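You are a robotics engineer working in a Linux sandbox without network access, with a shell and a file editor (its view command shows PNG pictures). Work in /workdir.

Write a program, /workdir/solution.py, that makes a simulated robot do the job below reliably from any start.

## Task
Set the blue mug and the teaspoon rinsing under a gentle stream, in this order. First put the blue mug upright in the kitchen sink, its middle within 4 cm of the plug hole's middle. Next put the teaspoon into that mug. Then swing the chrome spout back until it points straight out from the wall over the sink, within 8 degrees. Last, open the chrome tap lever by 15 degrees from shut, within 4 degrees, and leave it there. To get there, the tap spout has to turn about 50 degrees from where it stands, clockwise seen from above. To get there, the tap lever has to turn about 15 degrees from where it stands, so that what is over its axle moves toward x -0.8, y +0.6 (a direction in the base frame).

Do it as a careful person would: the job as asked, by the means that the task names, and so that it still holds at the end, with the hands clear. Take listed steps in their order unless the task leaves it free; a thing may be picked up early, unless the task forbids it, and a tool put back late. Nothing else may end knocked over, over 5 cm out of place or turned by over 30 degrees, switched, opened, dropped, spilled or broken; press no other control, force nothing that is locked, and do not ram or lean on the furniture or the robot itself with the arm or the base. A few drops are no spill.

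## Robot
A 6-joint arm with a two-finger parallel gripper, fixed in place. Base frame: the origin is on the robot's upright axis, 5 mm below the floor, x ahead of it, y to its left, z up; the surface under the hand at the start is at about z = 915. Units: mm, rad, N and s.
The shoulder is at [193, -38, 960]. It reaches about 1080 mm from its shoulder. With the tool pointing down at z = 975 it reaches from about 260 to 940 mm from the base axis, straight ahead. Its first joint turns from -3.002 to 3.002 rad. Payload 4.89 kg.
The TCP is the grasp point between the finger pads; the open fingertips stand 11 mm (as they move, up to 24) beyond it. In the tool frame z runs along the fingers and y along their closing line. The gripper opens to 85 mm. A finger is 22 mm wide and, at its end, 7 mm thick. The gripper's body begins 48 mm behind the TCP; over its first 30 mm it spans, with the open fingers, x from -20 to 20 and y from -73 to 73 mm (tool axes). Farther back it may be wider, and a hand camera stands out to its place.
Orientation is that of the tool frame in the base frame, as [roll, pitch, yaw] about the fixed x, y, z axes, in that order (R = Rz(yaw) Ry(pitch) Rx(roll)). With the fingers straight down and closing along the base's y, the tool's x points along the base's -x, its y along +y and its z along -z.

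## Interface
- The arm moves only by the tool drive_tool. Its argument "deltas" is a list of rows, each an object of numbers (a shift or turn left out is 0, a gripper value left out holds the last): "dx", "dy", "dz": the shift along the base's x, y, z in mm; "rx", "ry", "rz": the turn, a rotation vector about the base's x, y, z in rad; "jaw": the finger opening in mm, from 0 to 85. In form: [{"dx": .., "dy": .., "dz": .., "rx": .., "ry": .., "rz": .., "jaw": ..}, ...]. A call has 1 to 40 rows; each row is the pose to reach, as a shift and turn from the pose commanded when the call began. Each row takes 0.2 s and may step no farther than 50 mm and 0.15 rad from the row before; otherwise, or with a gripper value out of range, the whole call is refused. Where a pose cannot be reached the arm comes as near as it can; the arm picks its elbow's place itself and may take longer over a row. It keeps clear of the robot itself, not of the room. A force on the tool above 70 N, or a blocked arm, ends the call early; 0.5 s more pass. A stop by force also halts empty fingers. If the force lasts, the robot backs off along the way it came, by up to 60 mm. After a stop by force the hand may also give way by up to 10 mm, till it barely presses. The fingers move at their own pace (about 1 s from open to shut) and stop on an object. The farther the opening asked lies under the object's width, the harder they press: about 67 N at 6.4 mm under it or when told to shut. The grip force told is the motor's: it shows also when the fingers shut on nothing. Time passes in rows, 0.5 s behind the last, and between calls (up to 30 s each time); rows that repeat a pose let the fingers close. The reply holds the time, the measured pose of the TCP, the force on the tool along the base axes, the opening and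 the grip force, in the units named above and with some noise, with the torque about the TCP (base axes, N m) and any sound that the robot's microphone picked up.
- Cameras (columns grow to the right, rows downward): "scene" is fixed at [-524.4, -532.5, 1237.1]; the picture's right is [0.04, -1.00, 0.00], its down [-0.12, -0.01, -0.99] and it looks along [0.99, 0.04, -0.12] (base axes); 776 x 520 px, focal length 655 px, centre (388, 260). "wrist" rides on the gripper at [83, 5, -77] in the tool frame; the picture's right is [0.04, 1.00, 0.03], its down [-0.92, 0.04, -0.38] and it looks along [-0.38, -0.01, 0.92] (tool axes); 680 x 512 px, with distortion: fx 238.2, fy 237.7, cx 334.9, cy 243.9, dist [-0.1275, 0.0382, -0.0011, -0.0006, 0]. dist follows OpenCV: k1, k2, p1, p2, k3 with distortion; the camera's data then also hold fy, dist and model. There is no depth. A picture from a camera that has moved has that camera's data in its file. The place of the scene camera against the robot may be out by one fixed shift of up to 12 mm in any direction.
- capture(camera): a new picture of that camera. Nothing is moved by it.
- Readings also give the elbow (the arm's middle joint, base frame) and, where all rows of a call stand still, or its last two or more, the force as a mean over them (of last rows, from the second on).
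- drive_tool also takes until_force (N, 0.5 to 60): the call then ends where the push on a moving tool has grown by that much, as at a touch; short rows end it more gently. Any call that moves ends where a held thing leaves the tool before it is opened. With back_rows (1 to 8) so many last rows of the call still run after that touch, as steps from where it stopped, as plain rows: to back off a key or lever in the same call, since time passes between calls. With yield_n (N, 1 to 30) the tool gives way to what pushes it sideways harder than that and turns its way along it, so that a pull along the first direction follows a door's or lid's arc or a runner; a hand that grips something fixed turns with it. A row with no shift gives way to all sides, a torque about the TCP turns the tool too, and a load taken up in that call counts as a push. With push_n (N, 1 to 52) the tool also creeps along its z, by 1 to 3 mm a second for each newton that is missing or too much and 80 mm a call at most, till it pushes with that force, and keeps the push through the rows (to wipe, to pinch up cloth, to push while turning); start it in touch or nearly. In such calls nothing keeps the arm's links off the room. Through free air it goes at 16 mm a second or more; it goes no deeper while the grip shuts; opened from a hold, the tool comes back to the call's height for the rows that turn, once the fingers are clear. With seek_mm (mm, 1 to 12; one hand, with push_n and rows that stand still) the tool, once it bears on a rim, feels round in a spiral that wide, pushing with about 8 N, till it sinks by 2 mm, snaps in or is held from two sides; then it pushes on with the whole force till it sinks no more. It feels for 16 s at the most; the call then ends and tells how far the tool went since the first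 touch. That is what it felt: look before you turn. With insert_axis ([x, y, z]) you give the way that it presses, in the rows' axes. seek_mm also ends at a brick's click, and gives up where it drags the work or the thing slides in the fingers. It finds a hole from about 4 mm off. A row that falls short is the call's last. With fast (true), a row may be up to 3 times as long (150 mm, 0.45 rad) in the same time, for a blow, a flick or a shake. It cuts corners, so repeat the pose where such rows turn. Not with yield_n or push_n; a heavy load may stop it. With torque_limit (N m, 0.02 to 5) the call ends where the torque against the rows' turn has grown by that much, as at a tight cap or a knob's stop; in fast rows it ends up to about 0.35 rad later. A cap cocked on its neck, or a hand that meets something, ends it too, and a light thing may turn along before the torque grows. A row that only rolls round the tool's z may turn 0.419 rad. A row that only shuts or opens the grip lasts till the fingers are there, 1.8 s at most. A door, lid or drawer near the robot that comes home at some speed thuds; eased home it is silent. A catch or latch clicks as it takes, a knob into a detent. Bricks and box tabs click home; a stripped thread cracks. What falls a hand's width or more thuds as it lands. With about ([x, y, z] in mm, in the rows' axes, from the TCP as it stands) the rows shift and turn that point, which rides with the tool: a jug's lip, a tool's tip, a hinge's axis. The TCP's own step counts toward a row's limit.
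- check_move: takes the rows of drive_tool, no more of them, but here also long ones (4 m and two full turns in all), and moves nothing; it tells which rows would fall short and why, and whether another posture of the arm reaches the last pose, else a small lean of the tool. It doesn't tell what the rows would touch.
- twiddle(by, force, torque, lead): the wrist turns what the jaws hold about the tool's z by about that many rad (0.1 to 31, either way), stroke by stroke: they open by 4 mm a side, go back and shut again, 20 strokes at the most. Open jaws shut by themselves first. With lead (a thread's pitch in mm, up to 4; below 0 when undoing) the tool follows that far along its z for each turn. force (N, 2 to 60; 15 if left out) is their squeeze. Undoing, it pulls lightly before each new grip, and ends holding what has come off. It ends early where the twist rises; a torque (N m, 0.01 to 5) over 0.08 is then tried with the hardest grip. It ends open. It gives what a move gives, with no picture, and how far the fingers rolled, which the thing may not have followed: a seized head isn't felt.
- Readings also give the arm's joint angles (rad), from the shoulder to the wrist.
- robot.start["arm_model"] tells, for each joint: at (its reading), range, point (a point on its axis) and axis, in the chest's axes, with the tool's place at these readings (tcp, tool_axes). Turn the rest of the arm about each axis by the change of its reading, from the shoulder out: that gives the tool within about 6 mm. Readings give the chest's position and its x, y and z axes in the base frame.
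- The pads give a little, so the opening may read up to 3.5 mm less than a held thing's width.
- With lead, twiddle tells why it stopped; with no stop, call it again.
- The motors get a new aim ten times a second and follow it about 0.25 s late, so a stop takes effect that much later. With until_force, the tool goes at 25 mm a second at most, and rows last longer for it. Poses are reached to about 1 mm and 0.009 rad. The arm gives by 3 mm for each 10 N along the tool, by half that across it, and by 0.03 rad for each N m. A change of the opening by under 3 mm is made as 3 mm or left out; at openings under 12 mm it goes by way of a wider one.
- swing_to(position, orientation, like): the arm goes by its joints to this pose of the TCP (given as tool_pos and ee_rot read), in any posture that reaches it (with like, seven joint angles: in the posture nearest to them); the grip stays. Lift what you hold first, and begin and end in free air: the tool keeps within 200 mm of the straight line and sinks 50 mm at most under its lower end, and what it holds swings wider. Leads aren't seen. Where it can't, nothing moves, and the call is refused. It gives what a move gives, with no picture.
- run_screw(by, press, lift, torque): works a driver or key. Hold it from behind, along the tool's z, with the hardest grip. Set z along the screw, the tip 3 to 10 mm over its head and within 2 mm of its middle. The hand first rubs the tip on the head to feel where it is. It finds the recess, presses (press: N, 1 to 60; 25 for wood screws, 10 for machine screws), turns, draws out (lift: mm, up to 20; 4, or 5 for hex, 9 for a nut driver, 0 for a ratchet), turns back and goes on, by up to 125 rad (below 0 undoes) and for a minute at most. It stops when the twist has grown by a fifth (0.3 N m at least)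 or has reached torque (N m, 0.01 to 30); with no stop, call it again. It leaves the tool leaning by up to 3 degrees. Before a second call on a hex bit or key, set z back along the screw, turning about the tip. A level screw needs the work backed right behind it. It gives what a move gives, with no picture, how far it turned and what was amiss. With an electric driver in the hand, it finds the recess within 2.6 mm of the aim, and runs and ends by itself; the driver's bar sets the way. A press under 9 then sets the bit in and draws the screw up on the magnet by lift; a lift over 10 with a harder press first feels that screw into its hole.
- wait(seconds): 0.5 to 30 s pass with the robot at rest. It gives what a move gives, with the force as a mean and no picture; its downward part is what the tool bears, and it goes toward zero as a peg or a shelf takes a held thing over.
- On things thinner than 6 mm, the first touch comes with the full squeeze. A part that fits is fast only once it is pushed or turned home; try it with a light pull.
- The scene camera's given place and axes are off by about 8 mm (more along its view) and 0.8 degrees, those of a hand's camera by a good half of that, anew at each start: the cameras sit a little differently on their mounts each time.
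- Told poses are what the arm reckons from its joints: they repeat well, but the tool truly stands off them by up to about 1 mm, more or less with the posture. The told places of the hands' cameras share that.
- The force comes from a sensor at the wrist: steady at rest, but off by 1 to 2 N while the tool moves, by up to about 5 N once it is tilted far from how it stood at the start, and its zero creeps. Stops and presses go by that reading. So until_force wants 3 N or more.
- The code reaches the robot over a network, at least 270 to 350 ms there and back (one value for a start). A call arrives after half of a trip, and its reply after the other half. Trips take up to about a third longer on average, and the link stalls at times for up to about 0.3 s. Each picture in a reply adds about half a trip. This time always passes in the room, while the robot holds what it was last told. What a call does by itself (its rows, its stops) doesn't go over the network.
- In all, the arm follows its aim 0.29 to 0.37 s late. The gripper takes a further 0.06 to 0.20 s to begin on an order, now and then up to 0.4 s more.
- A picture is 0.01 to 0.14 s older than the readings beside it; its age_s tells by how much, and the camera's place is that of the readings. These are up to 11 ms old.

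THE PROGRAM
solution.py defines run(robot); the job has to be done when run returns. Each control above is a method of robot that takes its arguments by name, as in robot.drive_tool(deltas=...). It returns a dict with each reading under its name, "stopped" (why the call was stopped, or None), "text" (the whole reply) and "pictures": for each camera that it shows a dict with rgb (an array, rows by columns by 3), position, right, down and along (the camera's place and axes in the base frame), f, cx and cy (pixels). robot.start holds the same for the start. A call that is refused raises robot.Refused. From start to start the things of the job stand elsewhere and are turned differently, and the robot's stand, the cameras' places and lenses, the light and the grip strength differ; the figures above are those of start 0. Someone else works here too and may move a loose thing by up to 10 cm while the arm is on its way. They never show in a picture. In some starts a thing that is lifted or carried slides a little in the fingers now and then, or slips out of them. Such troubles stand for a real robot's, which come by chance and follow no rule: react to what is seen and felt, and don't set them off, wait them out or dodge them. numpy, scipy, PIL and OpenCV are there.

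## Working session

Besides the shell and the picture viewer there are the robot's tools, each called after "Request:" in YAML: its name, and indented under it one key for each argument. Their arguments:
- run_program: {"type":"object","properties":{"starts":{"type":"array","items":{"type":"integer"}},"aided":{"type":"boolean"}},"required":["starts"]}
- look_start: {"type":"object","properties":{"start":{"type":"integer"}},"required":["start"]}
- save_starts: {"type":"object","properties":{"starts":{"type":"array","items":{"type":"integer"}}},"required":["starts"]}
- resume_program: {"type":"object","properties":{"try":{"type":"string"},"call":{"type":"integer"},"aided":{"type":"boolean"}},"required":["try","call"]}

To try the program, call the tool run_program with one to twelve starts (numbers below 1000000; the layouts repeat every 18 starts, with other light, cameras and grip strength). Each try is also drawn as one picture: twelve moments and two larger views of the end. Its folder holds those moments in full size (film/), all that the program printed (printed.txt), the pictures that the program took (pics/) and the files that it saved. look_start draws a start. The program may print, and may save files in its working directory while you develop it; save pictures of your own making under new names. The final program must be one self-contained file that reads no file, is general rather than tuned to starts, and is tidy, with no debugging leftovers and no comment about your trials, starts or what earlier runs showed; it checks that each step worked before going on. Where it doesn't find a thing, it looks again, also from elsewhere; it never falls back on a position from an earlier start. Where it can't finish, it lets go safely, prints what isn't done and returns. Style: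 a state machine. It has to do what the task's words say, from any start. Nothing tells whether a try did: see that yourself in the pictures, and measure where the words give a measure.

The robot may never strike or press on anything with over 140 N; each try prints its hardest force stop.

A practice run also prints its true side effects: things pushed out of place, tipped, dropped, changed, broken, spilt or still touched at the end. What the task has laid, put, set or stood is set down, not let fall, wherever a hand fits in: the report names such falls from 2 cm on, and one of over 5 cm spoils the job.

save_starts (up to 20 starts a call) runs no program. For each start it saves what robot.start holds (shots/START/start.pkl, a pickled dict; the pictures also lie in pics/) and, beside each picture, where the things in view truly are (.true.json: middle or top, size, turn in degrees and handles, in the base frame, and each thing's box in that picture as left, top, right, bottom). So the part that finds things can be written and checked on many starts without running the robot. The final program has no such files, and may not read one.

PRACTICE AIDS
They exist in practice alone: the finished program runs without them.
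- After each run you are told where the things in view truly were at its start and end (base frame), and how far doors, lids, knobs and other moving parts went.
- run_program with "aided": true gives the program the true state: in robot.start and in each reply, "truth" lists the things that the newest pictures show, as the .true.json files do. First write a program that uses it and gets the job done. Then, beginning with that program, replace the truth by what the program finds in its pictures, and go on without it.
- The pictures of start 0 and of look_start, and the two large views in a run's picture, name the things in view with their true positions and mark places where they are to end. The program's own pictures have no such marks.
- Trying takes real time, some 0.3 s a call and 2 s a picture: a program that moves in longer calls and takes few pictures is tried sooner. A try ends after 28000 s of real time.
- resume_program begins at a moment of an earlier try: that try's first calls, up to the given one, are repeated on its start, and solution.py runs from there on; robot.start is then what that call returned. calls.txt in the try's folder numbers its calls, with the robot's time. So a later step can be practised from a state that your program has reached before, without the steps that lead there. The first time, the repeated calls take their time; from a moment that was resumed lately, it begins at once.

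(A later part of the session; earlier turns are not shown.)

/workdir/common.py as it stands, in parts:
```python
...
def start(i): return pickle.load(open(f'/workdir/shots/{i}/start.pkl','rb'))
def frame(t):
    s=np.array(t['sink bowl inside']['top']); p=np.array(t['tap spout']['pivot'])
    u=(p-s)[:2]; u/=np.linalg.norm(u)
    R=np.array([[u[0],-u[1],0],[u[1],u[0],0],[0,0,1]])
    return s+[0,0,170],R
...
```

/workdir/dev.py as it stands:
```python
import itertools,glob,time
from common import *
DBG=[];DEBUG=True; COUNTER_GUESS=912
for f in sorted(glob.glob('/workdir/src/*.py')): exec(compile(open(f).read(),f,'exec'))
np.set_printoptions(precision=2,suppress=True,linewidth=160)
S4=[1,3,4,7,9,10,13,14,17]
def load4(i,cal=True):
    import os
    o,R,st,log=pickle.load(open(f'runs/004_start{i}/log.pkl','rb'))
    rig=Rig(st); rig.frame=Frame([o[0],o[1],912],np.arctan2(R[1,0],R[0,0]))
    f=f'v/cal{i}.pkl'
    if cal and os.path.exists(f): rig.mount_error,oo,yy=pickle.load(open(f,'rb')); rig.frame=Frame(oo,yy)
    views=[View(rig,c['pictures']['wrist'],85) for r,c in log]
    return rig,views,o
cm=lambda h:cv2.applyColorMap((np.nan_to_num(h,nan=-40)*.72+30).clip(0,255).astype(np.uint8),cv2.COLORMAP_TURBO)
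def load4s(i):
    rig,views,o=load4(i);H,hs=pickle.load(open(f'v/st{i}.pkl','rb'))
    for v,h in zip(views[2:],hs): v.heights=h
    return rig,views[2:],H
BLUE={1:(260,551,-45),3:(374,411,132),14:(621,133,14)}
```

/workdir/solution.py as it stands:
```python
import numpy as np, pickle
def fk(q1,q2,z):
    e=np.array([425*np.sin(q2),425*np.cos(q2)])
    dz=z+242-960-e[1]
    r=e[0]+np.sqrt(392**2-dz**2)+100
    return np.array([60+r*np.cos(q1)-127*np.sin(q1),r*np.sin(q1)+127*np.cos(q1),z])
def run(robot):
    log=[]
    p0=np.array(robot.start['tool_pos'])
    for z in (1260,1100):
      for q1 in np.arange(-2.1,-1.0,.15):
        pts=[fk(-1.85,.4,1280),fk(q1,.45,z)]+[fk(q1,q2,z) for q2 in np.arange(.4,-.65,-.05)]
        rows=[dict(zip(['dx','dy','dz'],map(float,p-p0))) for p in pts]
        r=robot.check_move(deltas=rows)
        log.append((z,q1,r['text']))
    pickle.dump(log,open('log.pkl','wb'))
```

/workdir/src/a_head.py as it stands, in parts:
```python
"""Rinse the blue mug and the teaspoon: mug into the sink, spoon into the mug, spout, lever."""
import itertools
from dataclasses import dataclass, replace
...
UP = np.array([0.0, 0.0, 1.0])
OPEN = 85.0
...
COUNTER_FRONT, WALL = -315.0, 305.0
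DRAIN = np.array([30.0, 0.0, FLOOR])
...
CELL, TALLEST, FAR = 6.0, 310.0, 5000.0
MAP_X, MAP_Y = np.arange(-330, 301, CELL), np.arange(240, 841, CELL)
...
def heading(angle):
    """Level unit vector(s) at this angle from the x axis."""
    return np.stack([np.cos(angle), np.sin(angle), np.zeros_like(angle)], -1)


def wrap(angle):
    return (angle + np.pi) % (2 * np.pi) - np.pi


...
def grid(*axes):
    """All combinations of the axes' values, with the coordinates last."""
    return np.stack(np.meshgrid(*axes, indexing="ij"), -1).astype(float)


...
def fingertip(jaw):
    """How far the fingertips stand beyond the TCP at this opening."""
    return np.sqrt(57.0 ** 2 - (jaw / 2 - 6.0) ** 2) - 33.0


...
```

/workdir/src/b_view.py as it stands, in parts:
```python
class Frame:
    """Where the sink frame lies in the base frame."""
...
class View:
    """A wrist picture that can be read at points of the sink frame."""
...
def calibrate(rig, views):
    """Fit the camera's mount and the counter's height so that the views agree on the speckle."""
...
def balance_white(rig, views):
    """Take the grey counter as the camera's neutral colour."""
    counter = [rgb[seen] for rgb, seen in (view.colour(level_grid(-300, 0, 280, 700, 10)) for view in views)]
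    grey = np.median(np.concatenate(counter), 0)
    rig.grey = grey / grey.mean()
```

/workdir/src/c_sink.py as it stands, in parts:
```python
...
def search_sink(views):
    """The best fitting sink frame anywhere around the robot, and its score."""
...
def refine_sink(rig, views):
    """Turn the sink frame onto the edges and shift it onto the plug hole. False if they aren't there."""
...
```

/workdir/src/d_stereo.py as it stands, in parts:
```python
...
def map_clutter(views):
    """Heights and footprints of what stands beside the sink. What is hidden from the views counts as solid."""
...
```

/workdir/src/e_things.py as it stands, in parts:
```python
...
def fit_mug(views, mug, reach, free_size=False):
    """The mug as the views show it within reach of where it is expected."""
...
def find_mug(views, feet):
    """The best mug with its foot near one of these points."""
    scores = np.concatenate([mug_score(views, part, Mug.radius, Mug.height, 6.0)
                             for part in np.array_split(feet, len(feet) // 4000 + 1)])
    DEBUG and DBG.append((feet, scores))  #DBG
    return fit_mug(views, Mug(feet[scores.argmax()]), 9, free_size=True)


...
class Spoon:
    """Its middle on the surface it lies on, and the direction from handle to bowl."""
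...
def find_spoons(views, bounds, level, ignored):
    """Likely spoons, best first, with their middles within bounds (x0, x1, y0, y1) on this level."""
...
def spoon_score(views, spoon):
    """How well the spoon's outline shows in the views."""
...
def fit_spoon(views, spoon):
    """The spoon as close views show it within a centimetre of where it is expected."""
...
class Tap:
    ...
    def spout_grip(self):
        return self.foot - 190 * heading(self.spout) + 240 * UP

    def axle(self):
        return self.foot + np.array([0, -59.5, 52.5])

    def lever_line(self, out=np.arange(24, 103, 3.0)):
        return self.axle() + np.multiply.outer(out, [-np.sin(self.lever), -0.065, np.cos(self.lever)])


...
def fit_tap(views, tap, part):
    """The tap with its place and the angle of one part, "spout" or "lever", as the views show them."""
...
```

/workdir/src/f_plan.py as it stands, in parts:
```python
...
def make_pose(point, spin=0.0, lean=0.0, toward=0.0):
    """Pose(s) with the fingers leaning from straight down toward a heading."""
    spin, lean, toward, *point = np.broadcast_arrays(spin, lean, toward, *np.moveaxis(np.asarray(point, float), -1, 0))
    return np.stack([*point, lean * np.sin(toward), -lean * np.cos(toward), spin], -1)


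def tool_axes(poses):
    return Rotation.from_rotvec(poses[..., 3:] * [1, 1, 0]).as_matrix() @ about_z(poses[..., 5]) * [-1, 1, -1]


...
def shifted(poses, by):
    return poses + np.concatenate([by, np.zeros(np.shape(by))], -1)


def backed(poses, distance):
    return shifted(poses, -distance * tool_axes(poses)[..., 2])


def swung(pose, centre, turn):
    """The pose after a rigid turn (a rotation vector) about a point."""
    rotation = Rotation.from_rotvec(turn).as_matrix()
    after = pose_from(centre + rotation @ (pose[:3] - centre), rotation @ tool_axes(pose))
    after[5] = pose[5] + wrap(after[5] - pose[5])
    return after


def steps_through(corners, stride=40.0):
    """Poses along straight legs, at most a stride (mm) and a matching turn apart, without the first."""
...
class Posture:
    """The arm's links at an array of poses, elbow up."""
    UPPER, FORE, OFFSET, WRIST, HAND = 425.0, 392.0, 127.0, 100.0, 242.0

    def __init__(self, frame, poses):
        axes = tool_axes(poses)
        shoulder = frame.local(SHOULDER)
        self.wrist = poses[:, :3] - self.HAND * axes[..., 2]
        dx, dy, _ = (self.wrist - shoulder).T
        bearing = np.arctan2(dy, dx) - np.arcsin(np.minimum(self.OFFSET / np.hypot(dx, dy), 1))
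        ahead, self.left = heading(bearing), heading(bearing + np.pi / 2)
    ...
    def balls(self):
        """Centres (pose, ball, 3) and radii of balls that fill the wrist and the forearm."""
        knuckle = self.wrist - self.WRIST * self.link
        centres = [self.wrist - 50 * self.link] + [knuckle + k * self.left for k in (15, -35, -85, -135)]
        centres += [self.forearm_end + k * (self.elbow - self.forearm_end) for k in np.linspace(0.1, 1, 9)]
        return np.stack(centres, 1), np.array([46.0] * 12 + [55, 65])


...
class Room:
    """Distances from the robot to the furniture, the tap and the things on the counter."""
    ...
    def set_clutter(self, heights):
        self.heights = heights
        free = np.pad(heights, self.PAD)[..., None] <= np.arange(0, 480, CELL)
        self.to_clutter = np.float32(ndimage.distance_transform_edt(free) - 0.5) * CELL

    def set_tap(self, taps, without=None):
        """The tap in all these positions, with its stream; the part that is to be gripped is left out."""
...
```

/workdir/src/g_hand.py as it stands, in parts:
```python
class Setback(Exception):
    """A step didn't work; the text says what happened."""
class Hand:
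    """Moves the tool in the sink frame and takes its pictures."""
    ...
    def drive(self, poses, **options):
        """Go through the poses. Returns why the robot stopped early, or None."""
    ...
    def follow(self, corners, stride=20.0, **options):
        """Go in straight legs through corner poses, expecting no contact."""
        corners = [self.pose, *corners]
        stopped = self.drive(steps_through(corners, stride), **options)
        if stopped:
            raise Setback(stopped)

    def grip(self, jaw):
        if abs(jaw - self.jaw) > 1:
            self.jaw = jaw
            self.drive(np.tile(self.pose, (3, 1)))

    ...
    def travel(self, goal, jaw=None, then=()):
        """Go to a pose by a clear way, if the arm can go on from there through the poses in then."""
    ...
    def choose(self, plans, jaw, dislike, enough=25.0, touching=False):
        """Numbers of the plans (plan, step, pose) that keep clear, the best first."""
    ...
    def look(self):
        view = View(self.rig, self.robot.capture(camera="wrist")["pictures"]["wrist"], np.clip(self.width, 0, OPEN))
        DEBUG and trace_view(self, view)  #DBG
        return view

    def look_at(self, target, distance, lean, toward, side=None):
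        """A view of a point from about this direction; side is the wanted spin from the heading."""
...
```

```bash
cd /workdir; sed -i 's/425.0, 392.0, 127.0/425.0, 392.0, 134.0/' src/f_plan.py; cat > src/h_job.py <<'E'


# Survey poses as x, y, z, spin, lean and heading of the lean (degrees), over the sink and over the counter.
SINK_TOUR = [(-110, 20, 260, 0, 0, 0), (-70, 60, 270, 80, 0, 0)]
COUNTER_TOUR = [(20, 130, 280, 80, 25, 30), (50, 200, 300, 80, 30, 0), (-60, 340, 355, 80, 30, 0),
                (-150, 350, 340, 80, 0, 0), (-150, 470, 340, 80, 0, 0), (-150, 590, 340, 80, 0, 0),
                (-150, 700, 340, 80, 0, 0), (-190, 660, 340, 0, 0, 0), (-60, 620, 355, -80, 30, 0),
                (-60, 480, 355, -80, 30, 0), (-60, 340, 355, -80, 30, 0), (-190, 500, 340, 0, 0, 0),
                (-190, 350, 340, 0, 0, 0)]
RIM_JAW, SPOON_JAW, SPOUT_JAW, LEVER_JAW = 36.0, 30.0, 50.0, 30.0
SPOON_GRIP = -38.0
LEVER_GOAL = np.radians(15)


class State(enum.Enum):
    """Each value names the method of Job that carries the state out and returns the next."""
    FIND_SINK = "find_sink"
    SURVEY = "survey"
    PICK_MUG = "pick_mug"
    PLACE_MUG = "place_mug"
    CHECK_MUG = "check_mug"
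    PICK_SPOON = "pick_spoon"
    PLACE_SPOON = "place_spoon"
    CHECK_SPOON = "check_spoon"
    SWING_SPOUT = "swing_spout"
    OPEN_LEVER = "open_lever"
    DONE = "done"


def mug_balls(mug):
    """Balls that fill a mug and its handle."""
    ring = (mug.radius - 15) * heading(np.radians(np.arange(0, 360, 60)))
    spots = np.r_[ring, [(mug.radius + 22) * heading(mug.handle) + 15 * UP]]
    centres = (mug.foot + spots[:, None] + np.outer([15, 40, 65], UP)).reshape(-1, 3)
    return np.c_[centres, np.full(len(centres), 19.0)]


def spoon_balls(spoon):
    along = np.arange(-66, 61, 14.0)
    centres = spoon.middle + np.outer(along, heading(spoon.yaw)) + 7 * UP
    return np.c_[centres, np.where(along > 25, 15.0, 8.0)]


class Job:
    def __init__(self, robot):
        self.rig = Rig(robot.start)
        self.room = Room(self.rig)
        self.hand = Hand(robot, self.rig, self.room)
        self.views, self.footprints = [], None
        self.mug = self.held = None
        self.tap = Tap()
        self.finished = set()

    def run(self):
        state, visits = State.FIND_SINK, collections.Counter()
        while state is not State.DONE:
            visits[state] += 1
            DEBUG and note("STATE", state.name)  #DBG
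            if visits[state] > 3:
                break
            try:
                state = getattr(self, state.value)()
            except Setback as setback:
                print(f"{state.value}: {setback}")
                DEBUG and (self.hand.look(), self.hand.robot.capture(camera="scene"))  #DBG
                break

    def tour(self, stops):
        views = []
        for stop in stops:
            if self.hand.travel(make_pose(stop[:3], *np.radians(stop[3:])), OPEN):
                views.append(self.hand.look())
        return views

    def find_sink(self):
        hand, rig = self.hand, self.rig
        score, rig.frame = search_sink([View(rig, hand.robot.start["pictures"]["wrist"], hand.jaw)])
        over_sink = self.tour(SINK_TOUR)
        score, rig.frame = search_sink(over_sink)
        self.views = self.tour(COUNTER_TOUR)
        if not (calibrate(rig, over_sink + self.views) and refine_sink(rig, over_sink + self.views)):
            raise Setback("the pictures don't agree on the sink")
        balance_white(rig, self.views)
        return State.SURVEY

    def survey(self):
        self.views = self.views or self.tour(COUNTER_TOUR)
        heights, self.footprints = map_clutter(self.views)
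        self.room.set_clutter(heights)
        DEBUG and trace("map", heights, self.footprints)  #DBG
        return State.PICK_SPOON if "mug" in self.finished else State.PICK_MUG

    def take_load(self, balls, point):
        """Note what now rides with the tool, and one point of it."""
        pose = self.hand.pose
        self.hand.load = np.c_[(balls[:, :3] - pose[:3]) @ tool_axes(pose), balls[:, 3]]
        self.held = pose, np.array(point)

    def pick_mug(self):
        hand = self.hand
        cells = grid(MAP_X, MAP_Y, [0])[:, :, 0]
        mug = find_mug(self.views, cells[ndimage.maximum_filter(self.room.heights, 11) > 50])
        self.views = []
        DEBUG and note(mug)  #DBG
        if mug.score < 0.4:
            raise Setback("no blue mug in sight")
        near = np.linalg.norm(cells[:, :, None, :2] - mug_balls(mug)[:, :2], axis=-1).min(-1) < 45
        self.room.set_clutter(self.room.heights * ~(near & (self.room.heights < mug.height + 22)))

        sides, flips, leans = grid(np.radians(np.arange(45, 316, 15)) + mug.handle, [-np.pi / 2, np.pi / 2],
                                   np.radians([-15, 0, 15])).reshape(-1, 3).T
        walls = mug.foot + (mug.radius - 2.5) * heading(sides) + (mug.height - 6) * UP
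        grips = make_pose(walls, sides + flips, leans, sides + flips)
        plans = hand.plans(*(shifted(grips, z * UP) for z in (75, 35, 0)))
        dislike = 40 * np.abs(leans) + 3 * np.abs(np.sin(sides - mug.handle))
        for k in hand.choose(plans, RIM_JAW, dislike, enough=35.0):
            if any(hand.travel(plans[k, 0], jaw, plans[k, 1:]) for jaw in (OPEN, RIM_JAW)):
                break
        else:
            raise Setback("no clear way to the mug")
        seen = fit_mug([hand.look()], mug, 21)
        DEBUG and note(seen)  #DBG
        if seen.score < 0.4 or np.linalg.norm(seen.foot - mug.foot) > 15:
            raise Setback("the mug is no longer there")
        plan = shifted(plans[k], seen.foot - mug.foot)
        self.mug = mug = replace(mug, foot=seen.foot)
        hand.grip(RIM_JAW)
        hand.follow(plan[1:2])
        hand.follow(plan[2:], 5.0, until_force=8)
        hand.grip(0.0)
        self.take_load(mug_balls(mug), mug.foot)
        hand.follow([shifted(hand.pose, 45 * UP)], 10.0)
        DEBUG and hand.look()  #DBG
        return State.PLACE_MUG

    def place_mug(self):
        hand = self.hand
        pose, foot = self.held
        ends = np.array([shifted(swung(pose, foot, turn * UP), DRAIN - foot) for turn in np.radians(np.arange(0, 360, 15))])
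        plans = hand.plans(*(shifted(ends, z * UP) for z in (215, 120, 40)))
        for k in hand.choose(plans, 0.0, 0.0, enough=45.0, touching=True):
            if hand.travel(plans[k, 0], then=plans[k, 1:]):
                break
        else:
            raise Setback("no clear way into the sink")
        hand.follow([shifted(plans[k, 2], -15 * UP)])
        stopped = hand.drive(steps_through([hand.pose, shifted(plans[k, 2], -50 * UP)], 2.0), until_force=6)
        DEBUG and note("mug down", hand.pose - plans[k, 2], stopped)  #DBG
        hand.grip(RIM_JAW)
        hand.load = None
        hand.follow([shifted(hand.pose, 80 * UP)])
        return State.CHECK_MUG

    def check_mug(self):
        views = [self.hand.look_at(DRAIN + 60 * UP, 230, 0.5, toward) for toward in (0.3, -1.1)]
        self.mug = fit_mug(views, replace(self.mug, foot=DRAIN), 60)
        DEBUG and note(self.mug)  #DBG
        self.finished.add("mug")
        return State.SURVEY

    def pick_spoon(self):
        hand = self.hand
        to_things = ndimage.distance_transform_edt(~self.footprints) * CELL

        def ignored(points):
            cells = np.moveaxis(points[..., :2] - [MAP_X[0], MAP_Y[0]], -1, 0) / CELL
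            return ((ndimage.map_coordinates(to_things, cells, order=1, mode="nearest") < 11)
                    | (points[..., 0] < COUNTER_FRONT + 7) | (points[..., 1] < MAP_Y[0]))

        spoons, self.views = find_spoons(self.views, (-300, 220, 270, 720), 0.0, ignored), []
        DEBUG and note(*spoons)  #DBG
        for spoon in spoons:
            views = [hand.look_at(spoon.middle, 200, 0.2, 0.6)]
            spoon = fit_spoon(views, spoon)
            DEBUG and note(spoon)  #DBG
            if spoon.score > 0.15:
                break
        else:
            raise Setback("no teaspoon in sight")
        leans, flips = grid(np.radians(np.arange(15, 56, 5)), [0, np.pi]).reshape(-1, 2).T

        def plans_for(spoon):
            grips = make_pose(spoon.middle + SPOON_GRIP * heading(spoon.yaw), spoon.yaw + flips, leans, spoon.yaw)
            low_corner = np.c_[11 * np.cos(flips), 0 * flips, fingertip(SPOON_JAW) + 0 * flips]
            grips = shifted(grips, -np.einsum("nij,nj->ni", tool_axes(grips), low_corner))
            return hand.plans(backed(shifted(grips, 20 * UP), 40), shifted(grips, 20 * UP), grips)

        plans = plans_for(spoon)
        for k in hand.choose(plans, SPOON_JAW, 30 * np.abs(leans - 0.65), touching=True):
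            if any(hand.travel(plans[k, 0], jaw, plans[k, 1:]) for jaw in (70.0, 50.0, SPOON_JAW)):
                break
        else:
            raise Setback("no clear way to the teaspoon")
        views.append(hand.look())
        spoon = fit_spoon(views, spoon)
        DEBUG and note(spoon, spoon_score(views[-1:], spoon))  #DBG
        if spoon_score(views[-1:], spoon) < 0.12:
            raise Setback("the teaspoon is no longer there")
        plan = plans_for(spoon)[k]
        hand.grip(SPOON_JAW)
        hand.follow([plan[1], shifted(plan[2], 6 * UP)], 5.0, until_force=8)
        stopped = hand.drive(steps_through([hand.pose, shifted(plan[2], -8 * UP)], 1.0), until_force=4)
        DEBUG and note("touch", hand.pose - plan[2], stopped)  #DBG
        hand.follow([shifted(hand.pose, 1.5 * UP)])
        hand.grip(0.0)
        self.take_load(spoon_balls(spoon), spoon.middle + 68 * heading(spoon.yaw) + 8 * UP)
        self.spoon = spoon
        hand.follow(plan[1::-1], 10.0)
        DEBUG and hand.look()  #DBG
        return State.PLACE_SPOON

    def place_spoon(self):
        hand, mug = self.hand, self.mug
        pose, tip = self.held
        slopes, towards = grid(np.radians([60, 68, 76]), np.radians(np.arange(-180, 180, 15))).reshape(-1, 2).T
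        upended = np.array([swung(swung(pose, tip, slope * heading(self.spoon.yaw + np.pi / 2)), tip,
                                  wrap(toward - self.spoon.yaw) * UP) for slope, toward in zip(slopes, towards)])
        reach = (44 / np.tan(slopes))[:, None] * heading(towards)

        def tip_at(share, z):
            return shifted(upended, mug.foot + share * reach + z * UP - tip)

        plans = hand.plans(tip_at(0, 215), tip_at(0, mug.height + 25), tip_at(0, mug.height - 25), tip_at(0.8, 25), tip_at(0.8, 5))
        for k in hand.choose(plans, SPOON_JAW, 20 * np.abs(slopes - 1.3), enough=40.0, touching=True):
            if hand.travel(plans[k, 0], then=plans[k, 1:]):
                break
        else:
            raise Setback("no clear way to the mug in the sink")
        hand.follow(plans[k, 1:2])
        DEBUG and hand.look()  #DBG
        hand.follow(plans[k, 2:4], 4.0, until_force=4)
        stopped = hand.drive(steps_through([hand.pose, shifted(plans[k, 4], -8 * UP)], 1.5), until_force=3)
        DEBUG and note("spoon down", hand.pose - plans[k, 4], stopped)  #DBG
        DEBUG and hand.look()  #DBG
        hand.grip(SPOON_JAW)
        hand.load = None
        hand.follow([backed(hand.pose, 45), shifted(backed(hand.pose, 45), 70 * UP)], 10.0)
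        return State.CHECK_SPOON

    def check_spoon(self):
        views = [self.hand.look_at(self.mug.foot + 90 * UP, 230, 0.35, toward) for toward in (0.3, -1.1)]
        self.finished.add("spoon")
        return State.SWING_SPOUT

    def measure_tap(self, part):
        if part == "spout":
            views = [self.hand.look_at([170, -40, 250], 320, 1.15, toward, np.pi / 2) for toward in (-0.7, 0.1)]
        else:
            views = [self.hand.look_at([225, -50, 115], 220, 0.9, toward) for toward in (0.0, 0.7)]
        tap = fit_tap(views, self.tap, part)
        DEBUG and note(tap, np.degrees(getattr(tap, part)))  #DBG
        if tap.score < 0.15:
            raise Setback(f"the {part} isn't in sight")
        self.tap = tap
        self.room.set_tap([tap])
        return tap

    def turn_part(self, part, goal, grips, dislike, centre, axis, jaws):
        """Grip the spout or the lever in one of the given poses and turn it about its axis to the goal."""
        hand, tap = self.hand, self.tap
        turn = goal - getattr(tap, part)
        after = replace(tap, **{part: goal})
        arcs = [np.array([swung(grip, centre, share * turn * axis) for grip in grips]) for share in np.linspace(0, 1, 7)]
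        plans = hand.plans(backed(grips, 55), *arcs, backed(arcs[-1], 55))
        self.room.set_tap([after], without=part)
        order = hand.choose(plans, jaws[0], dislike)
        self.room.set_tap([tap])
        for k in order:
            if hand.travel(plans[k, 0], jaws[0], plans[k, 1:]):
                break
        else:
            raise Setback(f"no clear way to the {part}")
        hand.follow(plans[k, 1:2], 5.0, until_force=10)
        hand.grip(jaws[1])
        hand.follow(plans[k, 2:-1], 8.0)
        hand.grip(jaws[0])
        hand.follow(plans[k, -1:], 10.0)
        self.tap = after
        self.room.set_tap([after])

    def swing_spout(self):
        tap = self.measure_tap("spout")
        if abs(tap.spout) < np.radians(3):
            self.finished.add("spout")
            return State.OPEN_LEVER
        leans, towards, flips = grid(np.radians([55, 65, 75]), tap.spout + np.radians(np.arange(-45, 46, 15)),
                                     [0, np.pi]).reshape(-1, 3).T
        grips = make_pose(tap.spout_grip(), towards + flips, leans, towards)
        self.turn_part("spout", 0.0, grips, 10 * np.abs(leans - 1.15) + 8 * np.abs(towards - tap.spout + 0.4),
                       np.array(tap.foot), UP, (SPOUT_JAW, 19.0))
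        return State.SWING_SPOUT

    def open_lever(self):
        tap = self.measure_tap("lever")
        if abs(tap.lever - LEVER_GOAL) < np.radians(2):
            self.finished.add("lever")
            self.hand.travel(make_pose([-150, 0, 250]))
            return State.DONE
        leans, towards, flips = grid(np.radians([40, 50, 60]), np.radians(np.arange(0, 46, 7.5)), [0, np.pi]).reshape(-1, 3).T
        grips = backed(make_pose(tap.lever_line(82.0), towards + flips, leans, towards), 6)
        self.turn_part("lever", LEVER_GOAL, grips, 10 * np.abs(leans - 0.9) + 8 * np.abs(towards - 0.4),
                       tap.axle(), np.array([0, -1.0, 0]), (LEVER_JAW, 0.0))
        return State.OPEN_LEVER


def run(robot):
    Job(robot).run()
E
cat > dbg_tail.txt <<'E'


import pickle
DEBUG = True
DBG = collections.deque(maxlen=3)
TRACE = []
np.set_printoptions(precision=2, suppress=True, linewidth=200)
_print = print
def note(*a):
    with open("notes.txt", "a") as f:
        _print(*[round(float(x), 3) if isinstance(x, (float, np.floating)) else x for x in a], file=f)
def print(*a):
    note(*a)
    if a[0] not in ("cal", "sink"): _print(*a)
def _short(self): return type(self).__name__ + "(" + " ".join(f"{k}={np.round(np.array(v, float), 2)}" for k, v in vars(self).items()) + ")"
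Mug.__repr__ = Spoon.__repr__ = Tap.__repr__ = _short
def trace(*a): TRACE.append(a)
def trace_move(hand, part, options):
    r = hand.reading
    TRACE.append(("move", part, options, hand.jaw, r))
    if r["stopped"] or options or hand.load is not None or np.ptp(part, axis=0).max() == 0 or np.linalg.norm(r["force"]) > 8:
        note("  mv t", r["time"], len(part), hand.pose, "jaw", hand.jaw, r["gripper_width"], r["finger_force"], r["force"], r["stopped"] or "", r.get("sound", r.get("heard", "")))
def trace_view(hand, view):
    note("  view", sum(t[0] == "view" for t in TRACE), hand.pose)
    TRACE.append(("view", LAST[0], hand.reading, hand.rig.mount_error, hand.rig.frame.origin, hand.rig.frame.yaw, hand.rig.grey))
LAST = [None]
class Spy:
    def __init__(self, robot): self._r = robot
    def __getattr__(self, k): return getattr(self._r, k)
    def capture(self, **k):
        LAST[0] = self._r.capture(**k)
        return LAST[0]
_run = run
def run(robot):
    try: _run(Spy(robot))
    finally: pickle.dump((robot.start, TRACE), open("trace.pkl", "wb"))
E
cat > build.py <<'E'
import glob,sys
s=''.join(open(f).read() for f in sorted(glob.glob('/workdir/src/*.py')))
if 'final' in sys.argv: s=''.join(l for l in s.splitlines(True) if '#DBG' not in l)
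else: s+=open('/workdir/dbg_tail.txt').read()
open('/workdir/solution.py','w').write(s);compile(s,'solution.py','exec')
E
sed -i 's/^import itertools$/import collections\nimport enum\nimport itertools/' src/a_head.py
cat >> dev.py <<'E'
note=print
def trace(*a): pass
def loadrun(d):
    """rig (final calibration), all views, trace list, start"""
    st,T=pickle.load(open(glob.glob(f'/workdir/runs/*{d}')[-1]+'/trace.pkl','rb'))
    V=[t for t in T if t[0]=='view'];rig=Rig(st)
    rig.mount_error,rig.frame,rig.grey=V[-1][3],Frame(*V[-1][4:6]),V[-1][6]
    views=[View(rig,t[1]['pictures']['wrist'],np.clip(t[2]['gripper_width'],0,85)) for t in V]
    return rig,views,T,st
def bgr(v,g=1): return (v.image[...,2::-1]*g).clip(0,255).astype(np.uint8).copy()
E
python3 build.py; df -h /workdir | tail -1
```

```text
/dev/vda        252G  1.9G   80G   3% /
```

Request:
run_program:
  starts: [7]
  aided: true

```text
start 7: the program ran to its end; ended at 77 s after 56 calls; force stops 0; side effects: mug blue is still touched; picture: runs/006_start7/film.png
truly, at the start (base frame, mm): mug middle [653.0, 325.0, 951.0], turned 76.0 degrees; sink bowl inside top [661.0, -271.0, 734.0], turned -92.0 degrees; teaspoon middle [570.0, 73.0, 911.0], turned 43.0 degrees; tap spout middle [843.0, -337.0, 1176.0], turned to 50.0 degrees (shut 0.0, open 60.0); tap lever middle [893.0, -339.0, 976.0], turned to 0.0 degrees (shut 0.0, open 40.0)
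truly, at the end (base frame, mm): mug middle [653.0, 325.0, 995.0], turned 76.0 degrees; sink bowl inside top [661.0, -271.0, 734.0], turned -92.0 degrees; teaspoon middle [570.0, 73.0, 911.0], turned 43.0 degrees; tap spout middle [843.0, -337.0, 1176.0], turned to 50.0 degrees (shut 0.0, open 60.0); tap lever middle [893.0, -339.0, 976.0], turned to 0.0 degrees (shut 0.0, open 40.0); kettle lid middle [801.0, 180.0, 1118.0], turned to -0.0 degrees (shut 0.0, open 82.0); kettle middle [816.0, 156.0, 1018.0], turned -56.0 degrees; toaster cancel button middle [711.0, 457.0, 942.0], slid to -0.0 (shut 0.0, open 2.0); kettle base middle [798.0, 182.0, 915.0], turned -56.0 degrees; kettle switch middle [749.0, 83.0, 942.0], turned to 0.0 degrees (shut 0.0, open 14.0); mug middle [493.0, 448.0, 951.0], turned -42.0 degrees; toaster lever middle [821.0, 464.0, 1030.0], slid to -0.0 (shut 0.0, open 76.0); toaster middle [850.0, 474.0, 999.0], turned -70.0 degrees; paperback middle [655.0, 587.0, 993.0], turned 113.0 degrees; slice of bread middle [479.0, 657.0, 917.0]; side plate middle [480.0, 656.0, 914.0], turned -129.0 degrees
truly, parts that move: tap spout turns from 0 (shut) to 60 (open) degrees: 50 at the start, 50 to 50 on the way, 50 at the end; tap lever turns from 0 (shut) to 40 (open) degrees: 0 at the start, 0 to 0 on the way, 0 at the end; kettle switch turns from 0 (shut) to 14 (open) degrees: 0 at the start, 0 to 0 on the way, 0 at the end; kettle lid turns from 0 (shut) to 82 (open) degrees: -0 at the start, -0 to -0 on the way, -0 at the end; toaster browning dial turns from 0 (shut) to 250 (open) degrees: 100 at the start, 100 to 100 on the way, 100 at the end; toaster lever slides from 0 (shut) to 76 (open) mm: -0 at the start, -0 to -0 on the way, -0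 at the end; toaster cancel button slides from 0 (shut) to 2 (open) mm: -0 at the start, -0 to -0 on the way, -0 at the end
place_mug: no clear way into the sink
```

```bash
cd /workdir; grep -v "  view" $(ls -d runs/* | tail -1)/notes.txt | cut -c1-220
```

```text
STATE FIND_SINK
cal 3718 [ 1.47  0.59  3.55 -0.07 -0.02 -0.24 -6.97] 0.36
cal 3847 [ 1.5   0.58  3.51 -0.07 -0.01 -0.24  0.07] 0.29
sink [-1.1 -0.3 -5.3] -0.33 [ 0.7 -1.5  0. ] 0.86
STATE SURVEY
STATE PICK_MUG
Mug(foot=[-37.19 576.54   0.  ] radius=38.71 height=94.22 handle=1.4 score=0.71)
choose 93 114 61.497 43.906 [-43.48 540.88  88.22   0.     0.    -0.17]
Mug(foot=[-36.4  577.22   0.  ] radius=38.71 height=94.22 handle=1.4 score=0.67)
  mv t 68.2 3 [-43.15 540.92 163.2   -0.    -0.    -0.17] jaw 36.0 35.5 0.0 [-0.4, 0.1, -0.6]  
  mv t 71.9 7 [-42.3  542.15  87.9    0.    -0.    -0.18] jaw 36.0 35.5 0.1 [0.0, 0.1, 0.1]  
  mv t 74.0 3 [-42.4  542.25  88.3    0.01  -0.    -0.17] jaw 0.0 6.3 54.3 [-0.3, 0.4, 0.9]  
  mv t 75.9 5 [-42.19 541.86 132.8   -0.    -0.    -0.17] jaw 0.0 6.3 54.5 [0.0, -0.2, -7.8]  
STATE PLACE_MUG
choose 0 24 -15.623
place_mug: no clear way into the sink
```

```bash
cd /workdir; python3 - <<'E'
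s=open('src/h_job.py').read()
s=s.replace('''        balance_white(rig, self.views)
''','''        balance_white(rig, self.views)
        self.measure_tap("spout")
''')
open('src/h_job.py','w').write(s)
E
python3 build.py
```

```text
(no output)
```

Request:
run_program:
  starts: [7]
  aided: true

```text
start 7: the program ran to its end; ended at 326 s after 188 calls; force stops 0; side effects: none; picture: runs/007_start7/film.png
truly, at the start (base frame, mm): mug middle [653.0, 325.0, 951.0], turned 76.0 degrees; sink bowl inside top [661.0, -271.0, 734.0], turned -92.0 degrees; teaspoon middle [570.0, 73.0, 911.0], turned 43.0 degrees; tap spout middle [843.0, -337.0, 1176.0], turned to 50.0 degrees (shut 0.0, open 60.0); tap lever middle [893.0, -339.0, 976.0], turned to 0.0 degrees (shut 0.0, open 40.0)
truly, at the end (base frame, mm): mug middle [694.0, -256.0, 781.0], turned 76.0 degrees; sink bowl inside top [661.0, -271.0, 734.0], turned -92.0 degrees; teaspoon middle [684.0, -280.0, 798.0], turned 56.0 degrees; tap spout middle [818.0, -276.0, 1176.0], turned to -0.4 degrees (shut 0.0, open 60.0); tap lever middle [889.0, -339.0, 975.0], turned to 12.1 degrees (shut 0.0, open 40.0)
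truly, parts that move: tap spout turns from 0 (shut) to 60 (open) degrees: 50 at the start, -0.5 to 50.2 on the way, -0.4 at the end; tap lever turns from 0 (shut) to 40 (open) degrees: 0 at the start, 0 to 12.1 on the way, 12.1 at the end; kettle switch turns from 0 (shut) to 14 (open) degrees: 0 at the start, 0 to 0 on the way, 0 at the end; kettle lid turns from 0 (shut) to 82 (open) degrees: -0 at the start, -0 to -0 on the way, -0 at the end; toaster browning dial turns from 0 (shut) to 250 (open) degrees: 100 at the start, 100 to 100 on the way, 100 at the end; toaster lever slides from 0 (shut) to 76 (open) mm: -0 at the start, -0 to -0 on the way, -0 at the end; toaster cancel button slides from 0 (shut) to 2 (open) mm: -0 at the start, -0 to -0 on the way, -0 at the end
```

```bash
cd /workdir; tail -n +20 $(ls -d runs/* | tail -1)/notes.txt | cut -c1-220 | tr -s ' '
```

```text
choose 546 1260 147.588 24.731 [ -3.4 212.55 381.97 -0.74 -0.88 0.87]
 view 15 [ -3.2 212.32 382.12 -0.74 -0.88 0.87]
choose 606 1260 148.848 105.309 [-59.32 18.85 349.29 0.11 -1.14 1.67]
 view 16 [-59.73 18.77 349.42 0.11 -1.15 1.67]
Tap(foot=[232.03 2.7 0. ] spout=0.9 lever=0.0 score=0.49) 51.356
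STATE SURVEY
STATE PICK_MUG
Mug(foot=[-36.94 576.37 0. ] radius=38.64 height=93.83 handle=1.4 score=0.72)
choose 99 114 61.104 43.623 [-43.21 540.77 87.83 0. 0. -0.17]
 view 17 [-43.2 541.89 162.62 -0. -0. -0.17]
Mug(foot=[-36.06 577.53 0. ] radius=38.64 height=93.83 handle=1.33 score=0.68)
 mv t 81.7 3 [-43.08 541.39 162.62 -0. -0. -0.17] jaw 36.0 35.5 0.1 [-0.3, 0.1, -0.4] 
 mv t 85.3 7 [-42.19 541.83 87.52 -0. -0. -0.18] jaw 36.0 35.5 0.0 [-0.6, 0.5, -0.1] 
 mv t 87.6 3 [-42.1 542.04 87.92 0.01 -0. -0.17] jaw 0.0 6.3 54.8 [0.2, 0.4, 0.5] 
 mv t 89.5 5 [-42.38 541.52 132.72 -0. -0. -0.18] jaw 0.0 6.3 55.1 [-0.1, -0.2, -7.5] 
 view 18 [-42.38 541.52 132.72 -0. -0. -0.18]
STATE PLACE_MUG
choose 23 24 113.775 79.221 [ 23.96 -35.5 -42.08 0.01 -0. -0.17]
 mv t 96.6 26 [ 23.99 -34.93 132.32 0.01 -0. -0.17] jaw 0.0 6.3 54.7 [-0.6, 0.4, -7.3] 
 mv t 99.5 10 [ 24.23 -35.72 -56.28 0. 0. -0.16] jaw 0.0 6.3 54.6 [-0.6, 0.3, -8.2] 
 mv t 103.4 18 [ 23.73 -35.95 -80.88 0.01 -0. -0.17] jaw 0.0 6.3 54.3 [-0.8, -0.3, -6.5] stopped in row 15: the force on the tool changed by as much as was asked; the commanded pose now lies on the row's line, as 
mug down [ -0.22 -0.45 -38.8 0. 0. -0. ] stopped in row 15: the force on the tool changed by as much as was asked; the commanded pose now lies on the row's line, as far along as the tool got
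 mv t 105.5 3 [ 23.94 -36.14 -80.78 0.01 -0. -0.17] jaw 36.0 35.9 0.0 [-1.0, -0.1, -0.1] 
STATE CHECK_MUG
choose 972 1260 167.076 92.449 [ 30.92 -42.19 58.54 0.15 -0.48 -0.22]
 mv t 112.0 3 [ 30.62 -42.35 59.02 0.14 -0.48 -0.23] jaw 85.0 85.1 0.0 [-0.2, -0.1, 0.9] 
 view 19 [ 30.62 -42.35 59.02 0.14 -0.48 -0.23]
choose 1056 1260 166.446 85.376 [75.72 65.87 44.13 -0.45 -0.23 -0.05]
 view 20 [76.01 66.73 44.22 -0.44 -0.23 -0.06]
Mug(foot=[ 29.84 -0.06 -170. ] radius=38.64 height=93.83 handle=1.4 score=0.46)
STATE SURVEY
 view 21 [ 20.02 129.65 279.42 0.21 -0.37 1.4 ]
 view 22 [ 49.56 200.6 300.02 0. -0.53 1.4 ]
 view 23 [-60.16 338.66 354.92 -0. -0.52 1.39]
 view 24 [-149.67 350.57 340.12 0. -0. 1.4 ]
 view 25 [-149.88 470.17 339.92 -0. 0. 1.39]
 view 26 [-150.19 589.97 339.92 -0. 0. 1.39]
 view 27 [-149.9 700.19 339.72 0. -0. 1.4 ]
 view 28 [-190.27 659.69 340.92 -0. 0. -0.01]
 view 29 [-59.21 619.96 354.32 -0. -0.52 -1.39]
 view 30 [-60.2 479.49 354.42 0.01 -0.52 -1.39]
 view 31 [-60.04 340.46 355.92 -0. -0.53 -1.4 ]
 view 32 [-190.81 499.92 340.22 -0. -0.01 0. ]
 view 33 [-189.66 349.53 339.62 0.01 0.01 -0. ]
STATE PICK_SPOON
Spoon(middle=[-104. 340. 0.] yaw=0.79 score=0.35) Spoon(middle=[-170. 286. 0.] yaw=3.72 score=0.11) Spoon(middle=[198. 272. 0.] yaw=3.04 score=0.1)
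choose 1206 1260 212.549 88.178 [-44.2 331.75 135.03 0.11 -0.17 0.08]
 view 34 [-44.05 331.75 134.62 0.11 -0.16 0.08]
Spoon(middle=[-104.29 340.04 0. ] yaw=0.79 score=0.36)
choose 15 18 44.666 38.735 [-134.04 309.91 25.38 0.43 -0.43 -2.35]
 mv t 169.9 3 [-44.15 331.75 134.82 0.11 -0.17 0.08] jaw 70.0 70.3 0.2 [-0.9, -0.1, 0.5] 
 view 35 [-150.29 293.79 78.32 0.43 -0.43 -2.35]
Spoon(middle=[-104.99 339.03 0. ] yaw=0.79 score=0.39) 0.452
 mv t 178.7 3 [-150.29 293.69 78.52 0.43 -0.43 -2.35] jaw 30.0 30.3 0.1 [-0.1, -0.5, 0.5] 
 mv t 181.9 11 [-134.68 309.78 31.42 0.43 -0.43 -2.35] jaw 30.0 30.3 0.0 [-0.5, -0.5, 0.5] 
 mv t 185.0 15 [-134.62 308.58 23.42 0.43 -0.43 -2.35] jaw 30.0 30.3 0.0 [-0.4, -0.6, 0.5] stopped in row 12: the force on the tool changed by as much as was asked; the commanded pose now lies on the row's lin
touch [ 0.2 -0.39 -1.97 -0. 0. -0. ] stopped in row 12: the force on the tool changed by as much as was asked; the commanded pose now lies on the row's line, as far along as the tool got
 mv t 186.1 1 [-134.43 308.69 24.52 0.43 -0.43 -2.35] jaw 30.0 30.3 0.2 [-0.2, -0.6, 0.1] 
 mv t 188.4 3 [-134.43 308.69 24.52 0.43 -0.43 -2.35] jaw 0.0 8.5 54.9 [-0.1, -0.6, 0.1] 
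 mv t 191.0 8 [-151.74 292.62 78.82 0.43 -0.43 -2.35] jaw 0.0 8.5 55.1 [0.6, 0.0, 0.2] 
 view 36 [-151.74 292.62 78.82 0.43 -0.43 -2.35]
STATE PLACE_SPOON
choose 60 72 90.799 63.444 [ 29.32 -1.92 -54.01 -0.62 0.36 -2.09]
 mv t 197.2 22 [ 25.48 -9.44 155.62 -0.61 0.35 -2.09] jaw 0.0 8.5 54.8 [-0.5, 1.3, -1.4] 
 mv t 199.1 5 [24.67 -9.18 60.42 -0.62 0.36 -2.09] jaw 0.0 8.5 54.7 [0.0, 1.8, -0.6] 
 view 37 [24.67 -9.18 60.42 -0.62 0.36 -2.09]
 mv t 205.5 25 [ 29.79 -2.65 -34.48 -0.62 0.36 -2.09] jaw 0.0 8.5 54.9 [-1.0, 1.6, 0.0] 
 mv t 209.1 19 [ 29.27 -2.27 -50.58 -0.62 0.36 -2.09] jaw 0.0 8.5 54.8 [-0.4, 1.5, -0.3] stopped in row 14: the force on the tool changed by as much as was asked; the commanded pose now lies on the row's line, as f
spoon down [-0.05 -0.35 3.43 0. 0. 0. ] stopped in row 14: the force on the tool changed by as much as was asked; the commanded pose now lies on the row's line, as far along as the tool got
 view 38 [ 29.27 -2.27 -50.58 -0.62 0.36 -2.09]
 mv t 211.5 3 [ 29.27 -2.17 -50.58 -0.63 0.36 -2.1 ] jaw 30.0 30.0 0.1 [-0.5, 1.4, -0.5] 
STATE CHECK_SPOON
choose 1127 1260 178.595 64.422 [-71.58 -74.22 40. 0.1 -0.33 -2.32]
 mv t 221.3 3 [-71.53 -75.53 40.72 0.11 -0.34 -2.31] jaw 85.0 85.1 0.1 [-0.5, -0.7, 0.2] 
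 view 39 [-71.53 -75.53 40.72 0.11 -0.34 -2.31]
choose 1189 1260 178.63 107.587 [-39.4 -19.34 78.18 -0.31 -0.16 -2.15]
 view 40 [-39.8 -18.2 78.32 -0.31 -0.16 -2.15]
STATE SWING_SPOUT
choose 752 1260 241.778 101.304 [ 52.45 165.51 349.29 -0.74 -0.88 0.87]
 view 41 [ 52.99 165.42 349.02 -0.75 -0.88 0.87]
choose 695 1260 242.725 146.547 [-59.32 18.85 349.29 0.11 -1.14 1.67]
 view 42 [-59.51 18.28 348.62 0.12 -1.14 1.67]
Tap(foot=[233.9 2.87 0. ] spout=0.9 lever=0.0 score=0.47) 51.635
choose 7 42 45.183 36.961 [ 8.66 38.12 263.24 -0.8 -0.8 -0.79]
 mv t 240.1 3 [-59.42 18.48 348.62 0.12 -1.14 1.67] jaw 50.0 50.3 0.1 [-1.6, 0.4, 1.8] 
 mv t 247.0 11 [ 115.89 -145.44 239.92 0.13 -1.13 0.12] jaw 50.0 50.3 0.0 [-1.5, 0.2, 1.1] 
 mv t 249.6 3 [ 116.17 -145.02 240.02 0.13 -1.12 0.12] jaw 19.0 22.6 27.1 [0.1, 1.9, 1.6] 
 mv t 262.6 28 [ 54.55 -53.92 240.32 -0.52 -1. -0.48] jaw 19.0 22.6 27.0 [11.7, 2.6, 3.7] 
 mv t 269.1 28 [ 46.22 1.67 240.32 -0.8 -0.8 -0.78] jaw 19.0 22.6 27.1 [19.7, -0.9, 4.2] 
 mv t 272.1 3 [ 46.23 1.37 240.32 -0.8 -0.8 -0.78] jaw 50.0 50.0 0.1 [-1.5, 0.9, 1.5] 
STATE SWING_SPOUT
choose 752 1260 241.778 101.304 [ 52.45 165.51 349.29 -0.74 -0.88 0.87]
 mv t 280.6 3 [ 53.07 165.82 349.92 -0.74 -0.88 0.86] jaw 85.0 85.1 0.2 [-1.1, 0.6, 1.5] 
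 view 43 [ 53.07 165.82 349.92 -0.74 -0.88 0.86]
choose 695 1260 242.725 104.01 [-59.32 18.85 349.29 0.11 -1.14 1.67]
 view 44 [-59.59 17.98 349.22 0.12 -1.15 1.67]
Tap(foot=[234.77 2.93 0. ] spout=0.0 lever=0.0 score=0.26) 0.109
STATE OPEN_LEVER
choose 611 1260 130.657 42.73 [ 169.36 -106.92 259.5 0.23 -0.87 -0.26]
 view 45 [ 169.63 -106.16 258.72 0.24 -0.87 -0.26]
choose 373 1260 107.102 46.976 [ 198.77 -125.15 259.5 0.58 -0.69 0.18]
 view 46 [ 198.46 -124.62 260.22 0.58 -0.68 0.18]
Tap(foot=[234.47 -0.05 0. ] spout=0.0 lever=0.04 score=0.4) 2.29
choose 28 42 23.492 23.216 [162.51 -82.76 160.46 0.36 -1.02 0.43]
 mv t 297.7 3 [ 198.47 -124.72 259.92 0.58 -0.68 0.18] jaw 30.0 30.3 0.1 [-0.2, -0.5, 0.0] 
 mv t 303.6 11 [226.89 -67.13 138.82 0.33 -0.81 0.39] jaw 30.0 30.3 0.1 [-1.3, -0.5, 0.9] 
 mv t 305.8 3 [226.79 -67.13 138.82 0.36 -0.8 0.37] jaw 0.0 11.5 54.3 [1.2, -2.8, 2.9] 
 mv t 309.5 14 [208.57 -67.22 134.92 0.37 -1.01 0.42] jaw 0.0 12.6 54.5 [4.7, -5.9, 4.6] 
 mv t 311.4 3 [208.34 -66.53 134.62 0.33 -1.03 0.46] jaw 30.0 30.0 0.1 [-0.3, -0.2, 1.1] 
STATE OPEN_LEVER
choose 593 1260 130.657 40.056 [ 169.36 -106.92 259.5 0.23 -0.87 -0.26]
 mv t 318.7 3 [ 168.66 -106.9 260.02 0.23 -0.87 -0.26] jaw 85.0 85.1 0.2 [-0.7, 0.3, 0.9] 
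 view 47 [ 168.66 -106.9 260.02 0.23 -0.87 -0.26]
choose 355 1260 104.416 46.976 [ 198.77 -125.15 259.5 0.58 -0.69 0.18]
 view 48 [ 199. -125.5 258.92 0.58 -0.69 0.18]
Tap(foot=[234.95 0.3 0. ] spout=0.0 lever=0.25 score=0.39) 14.41
```

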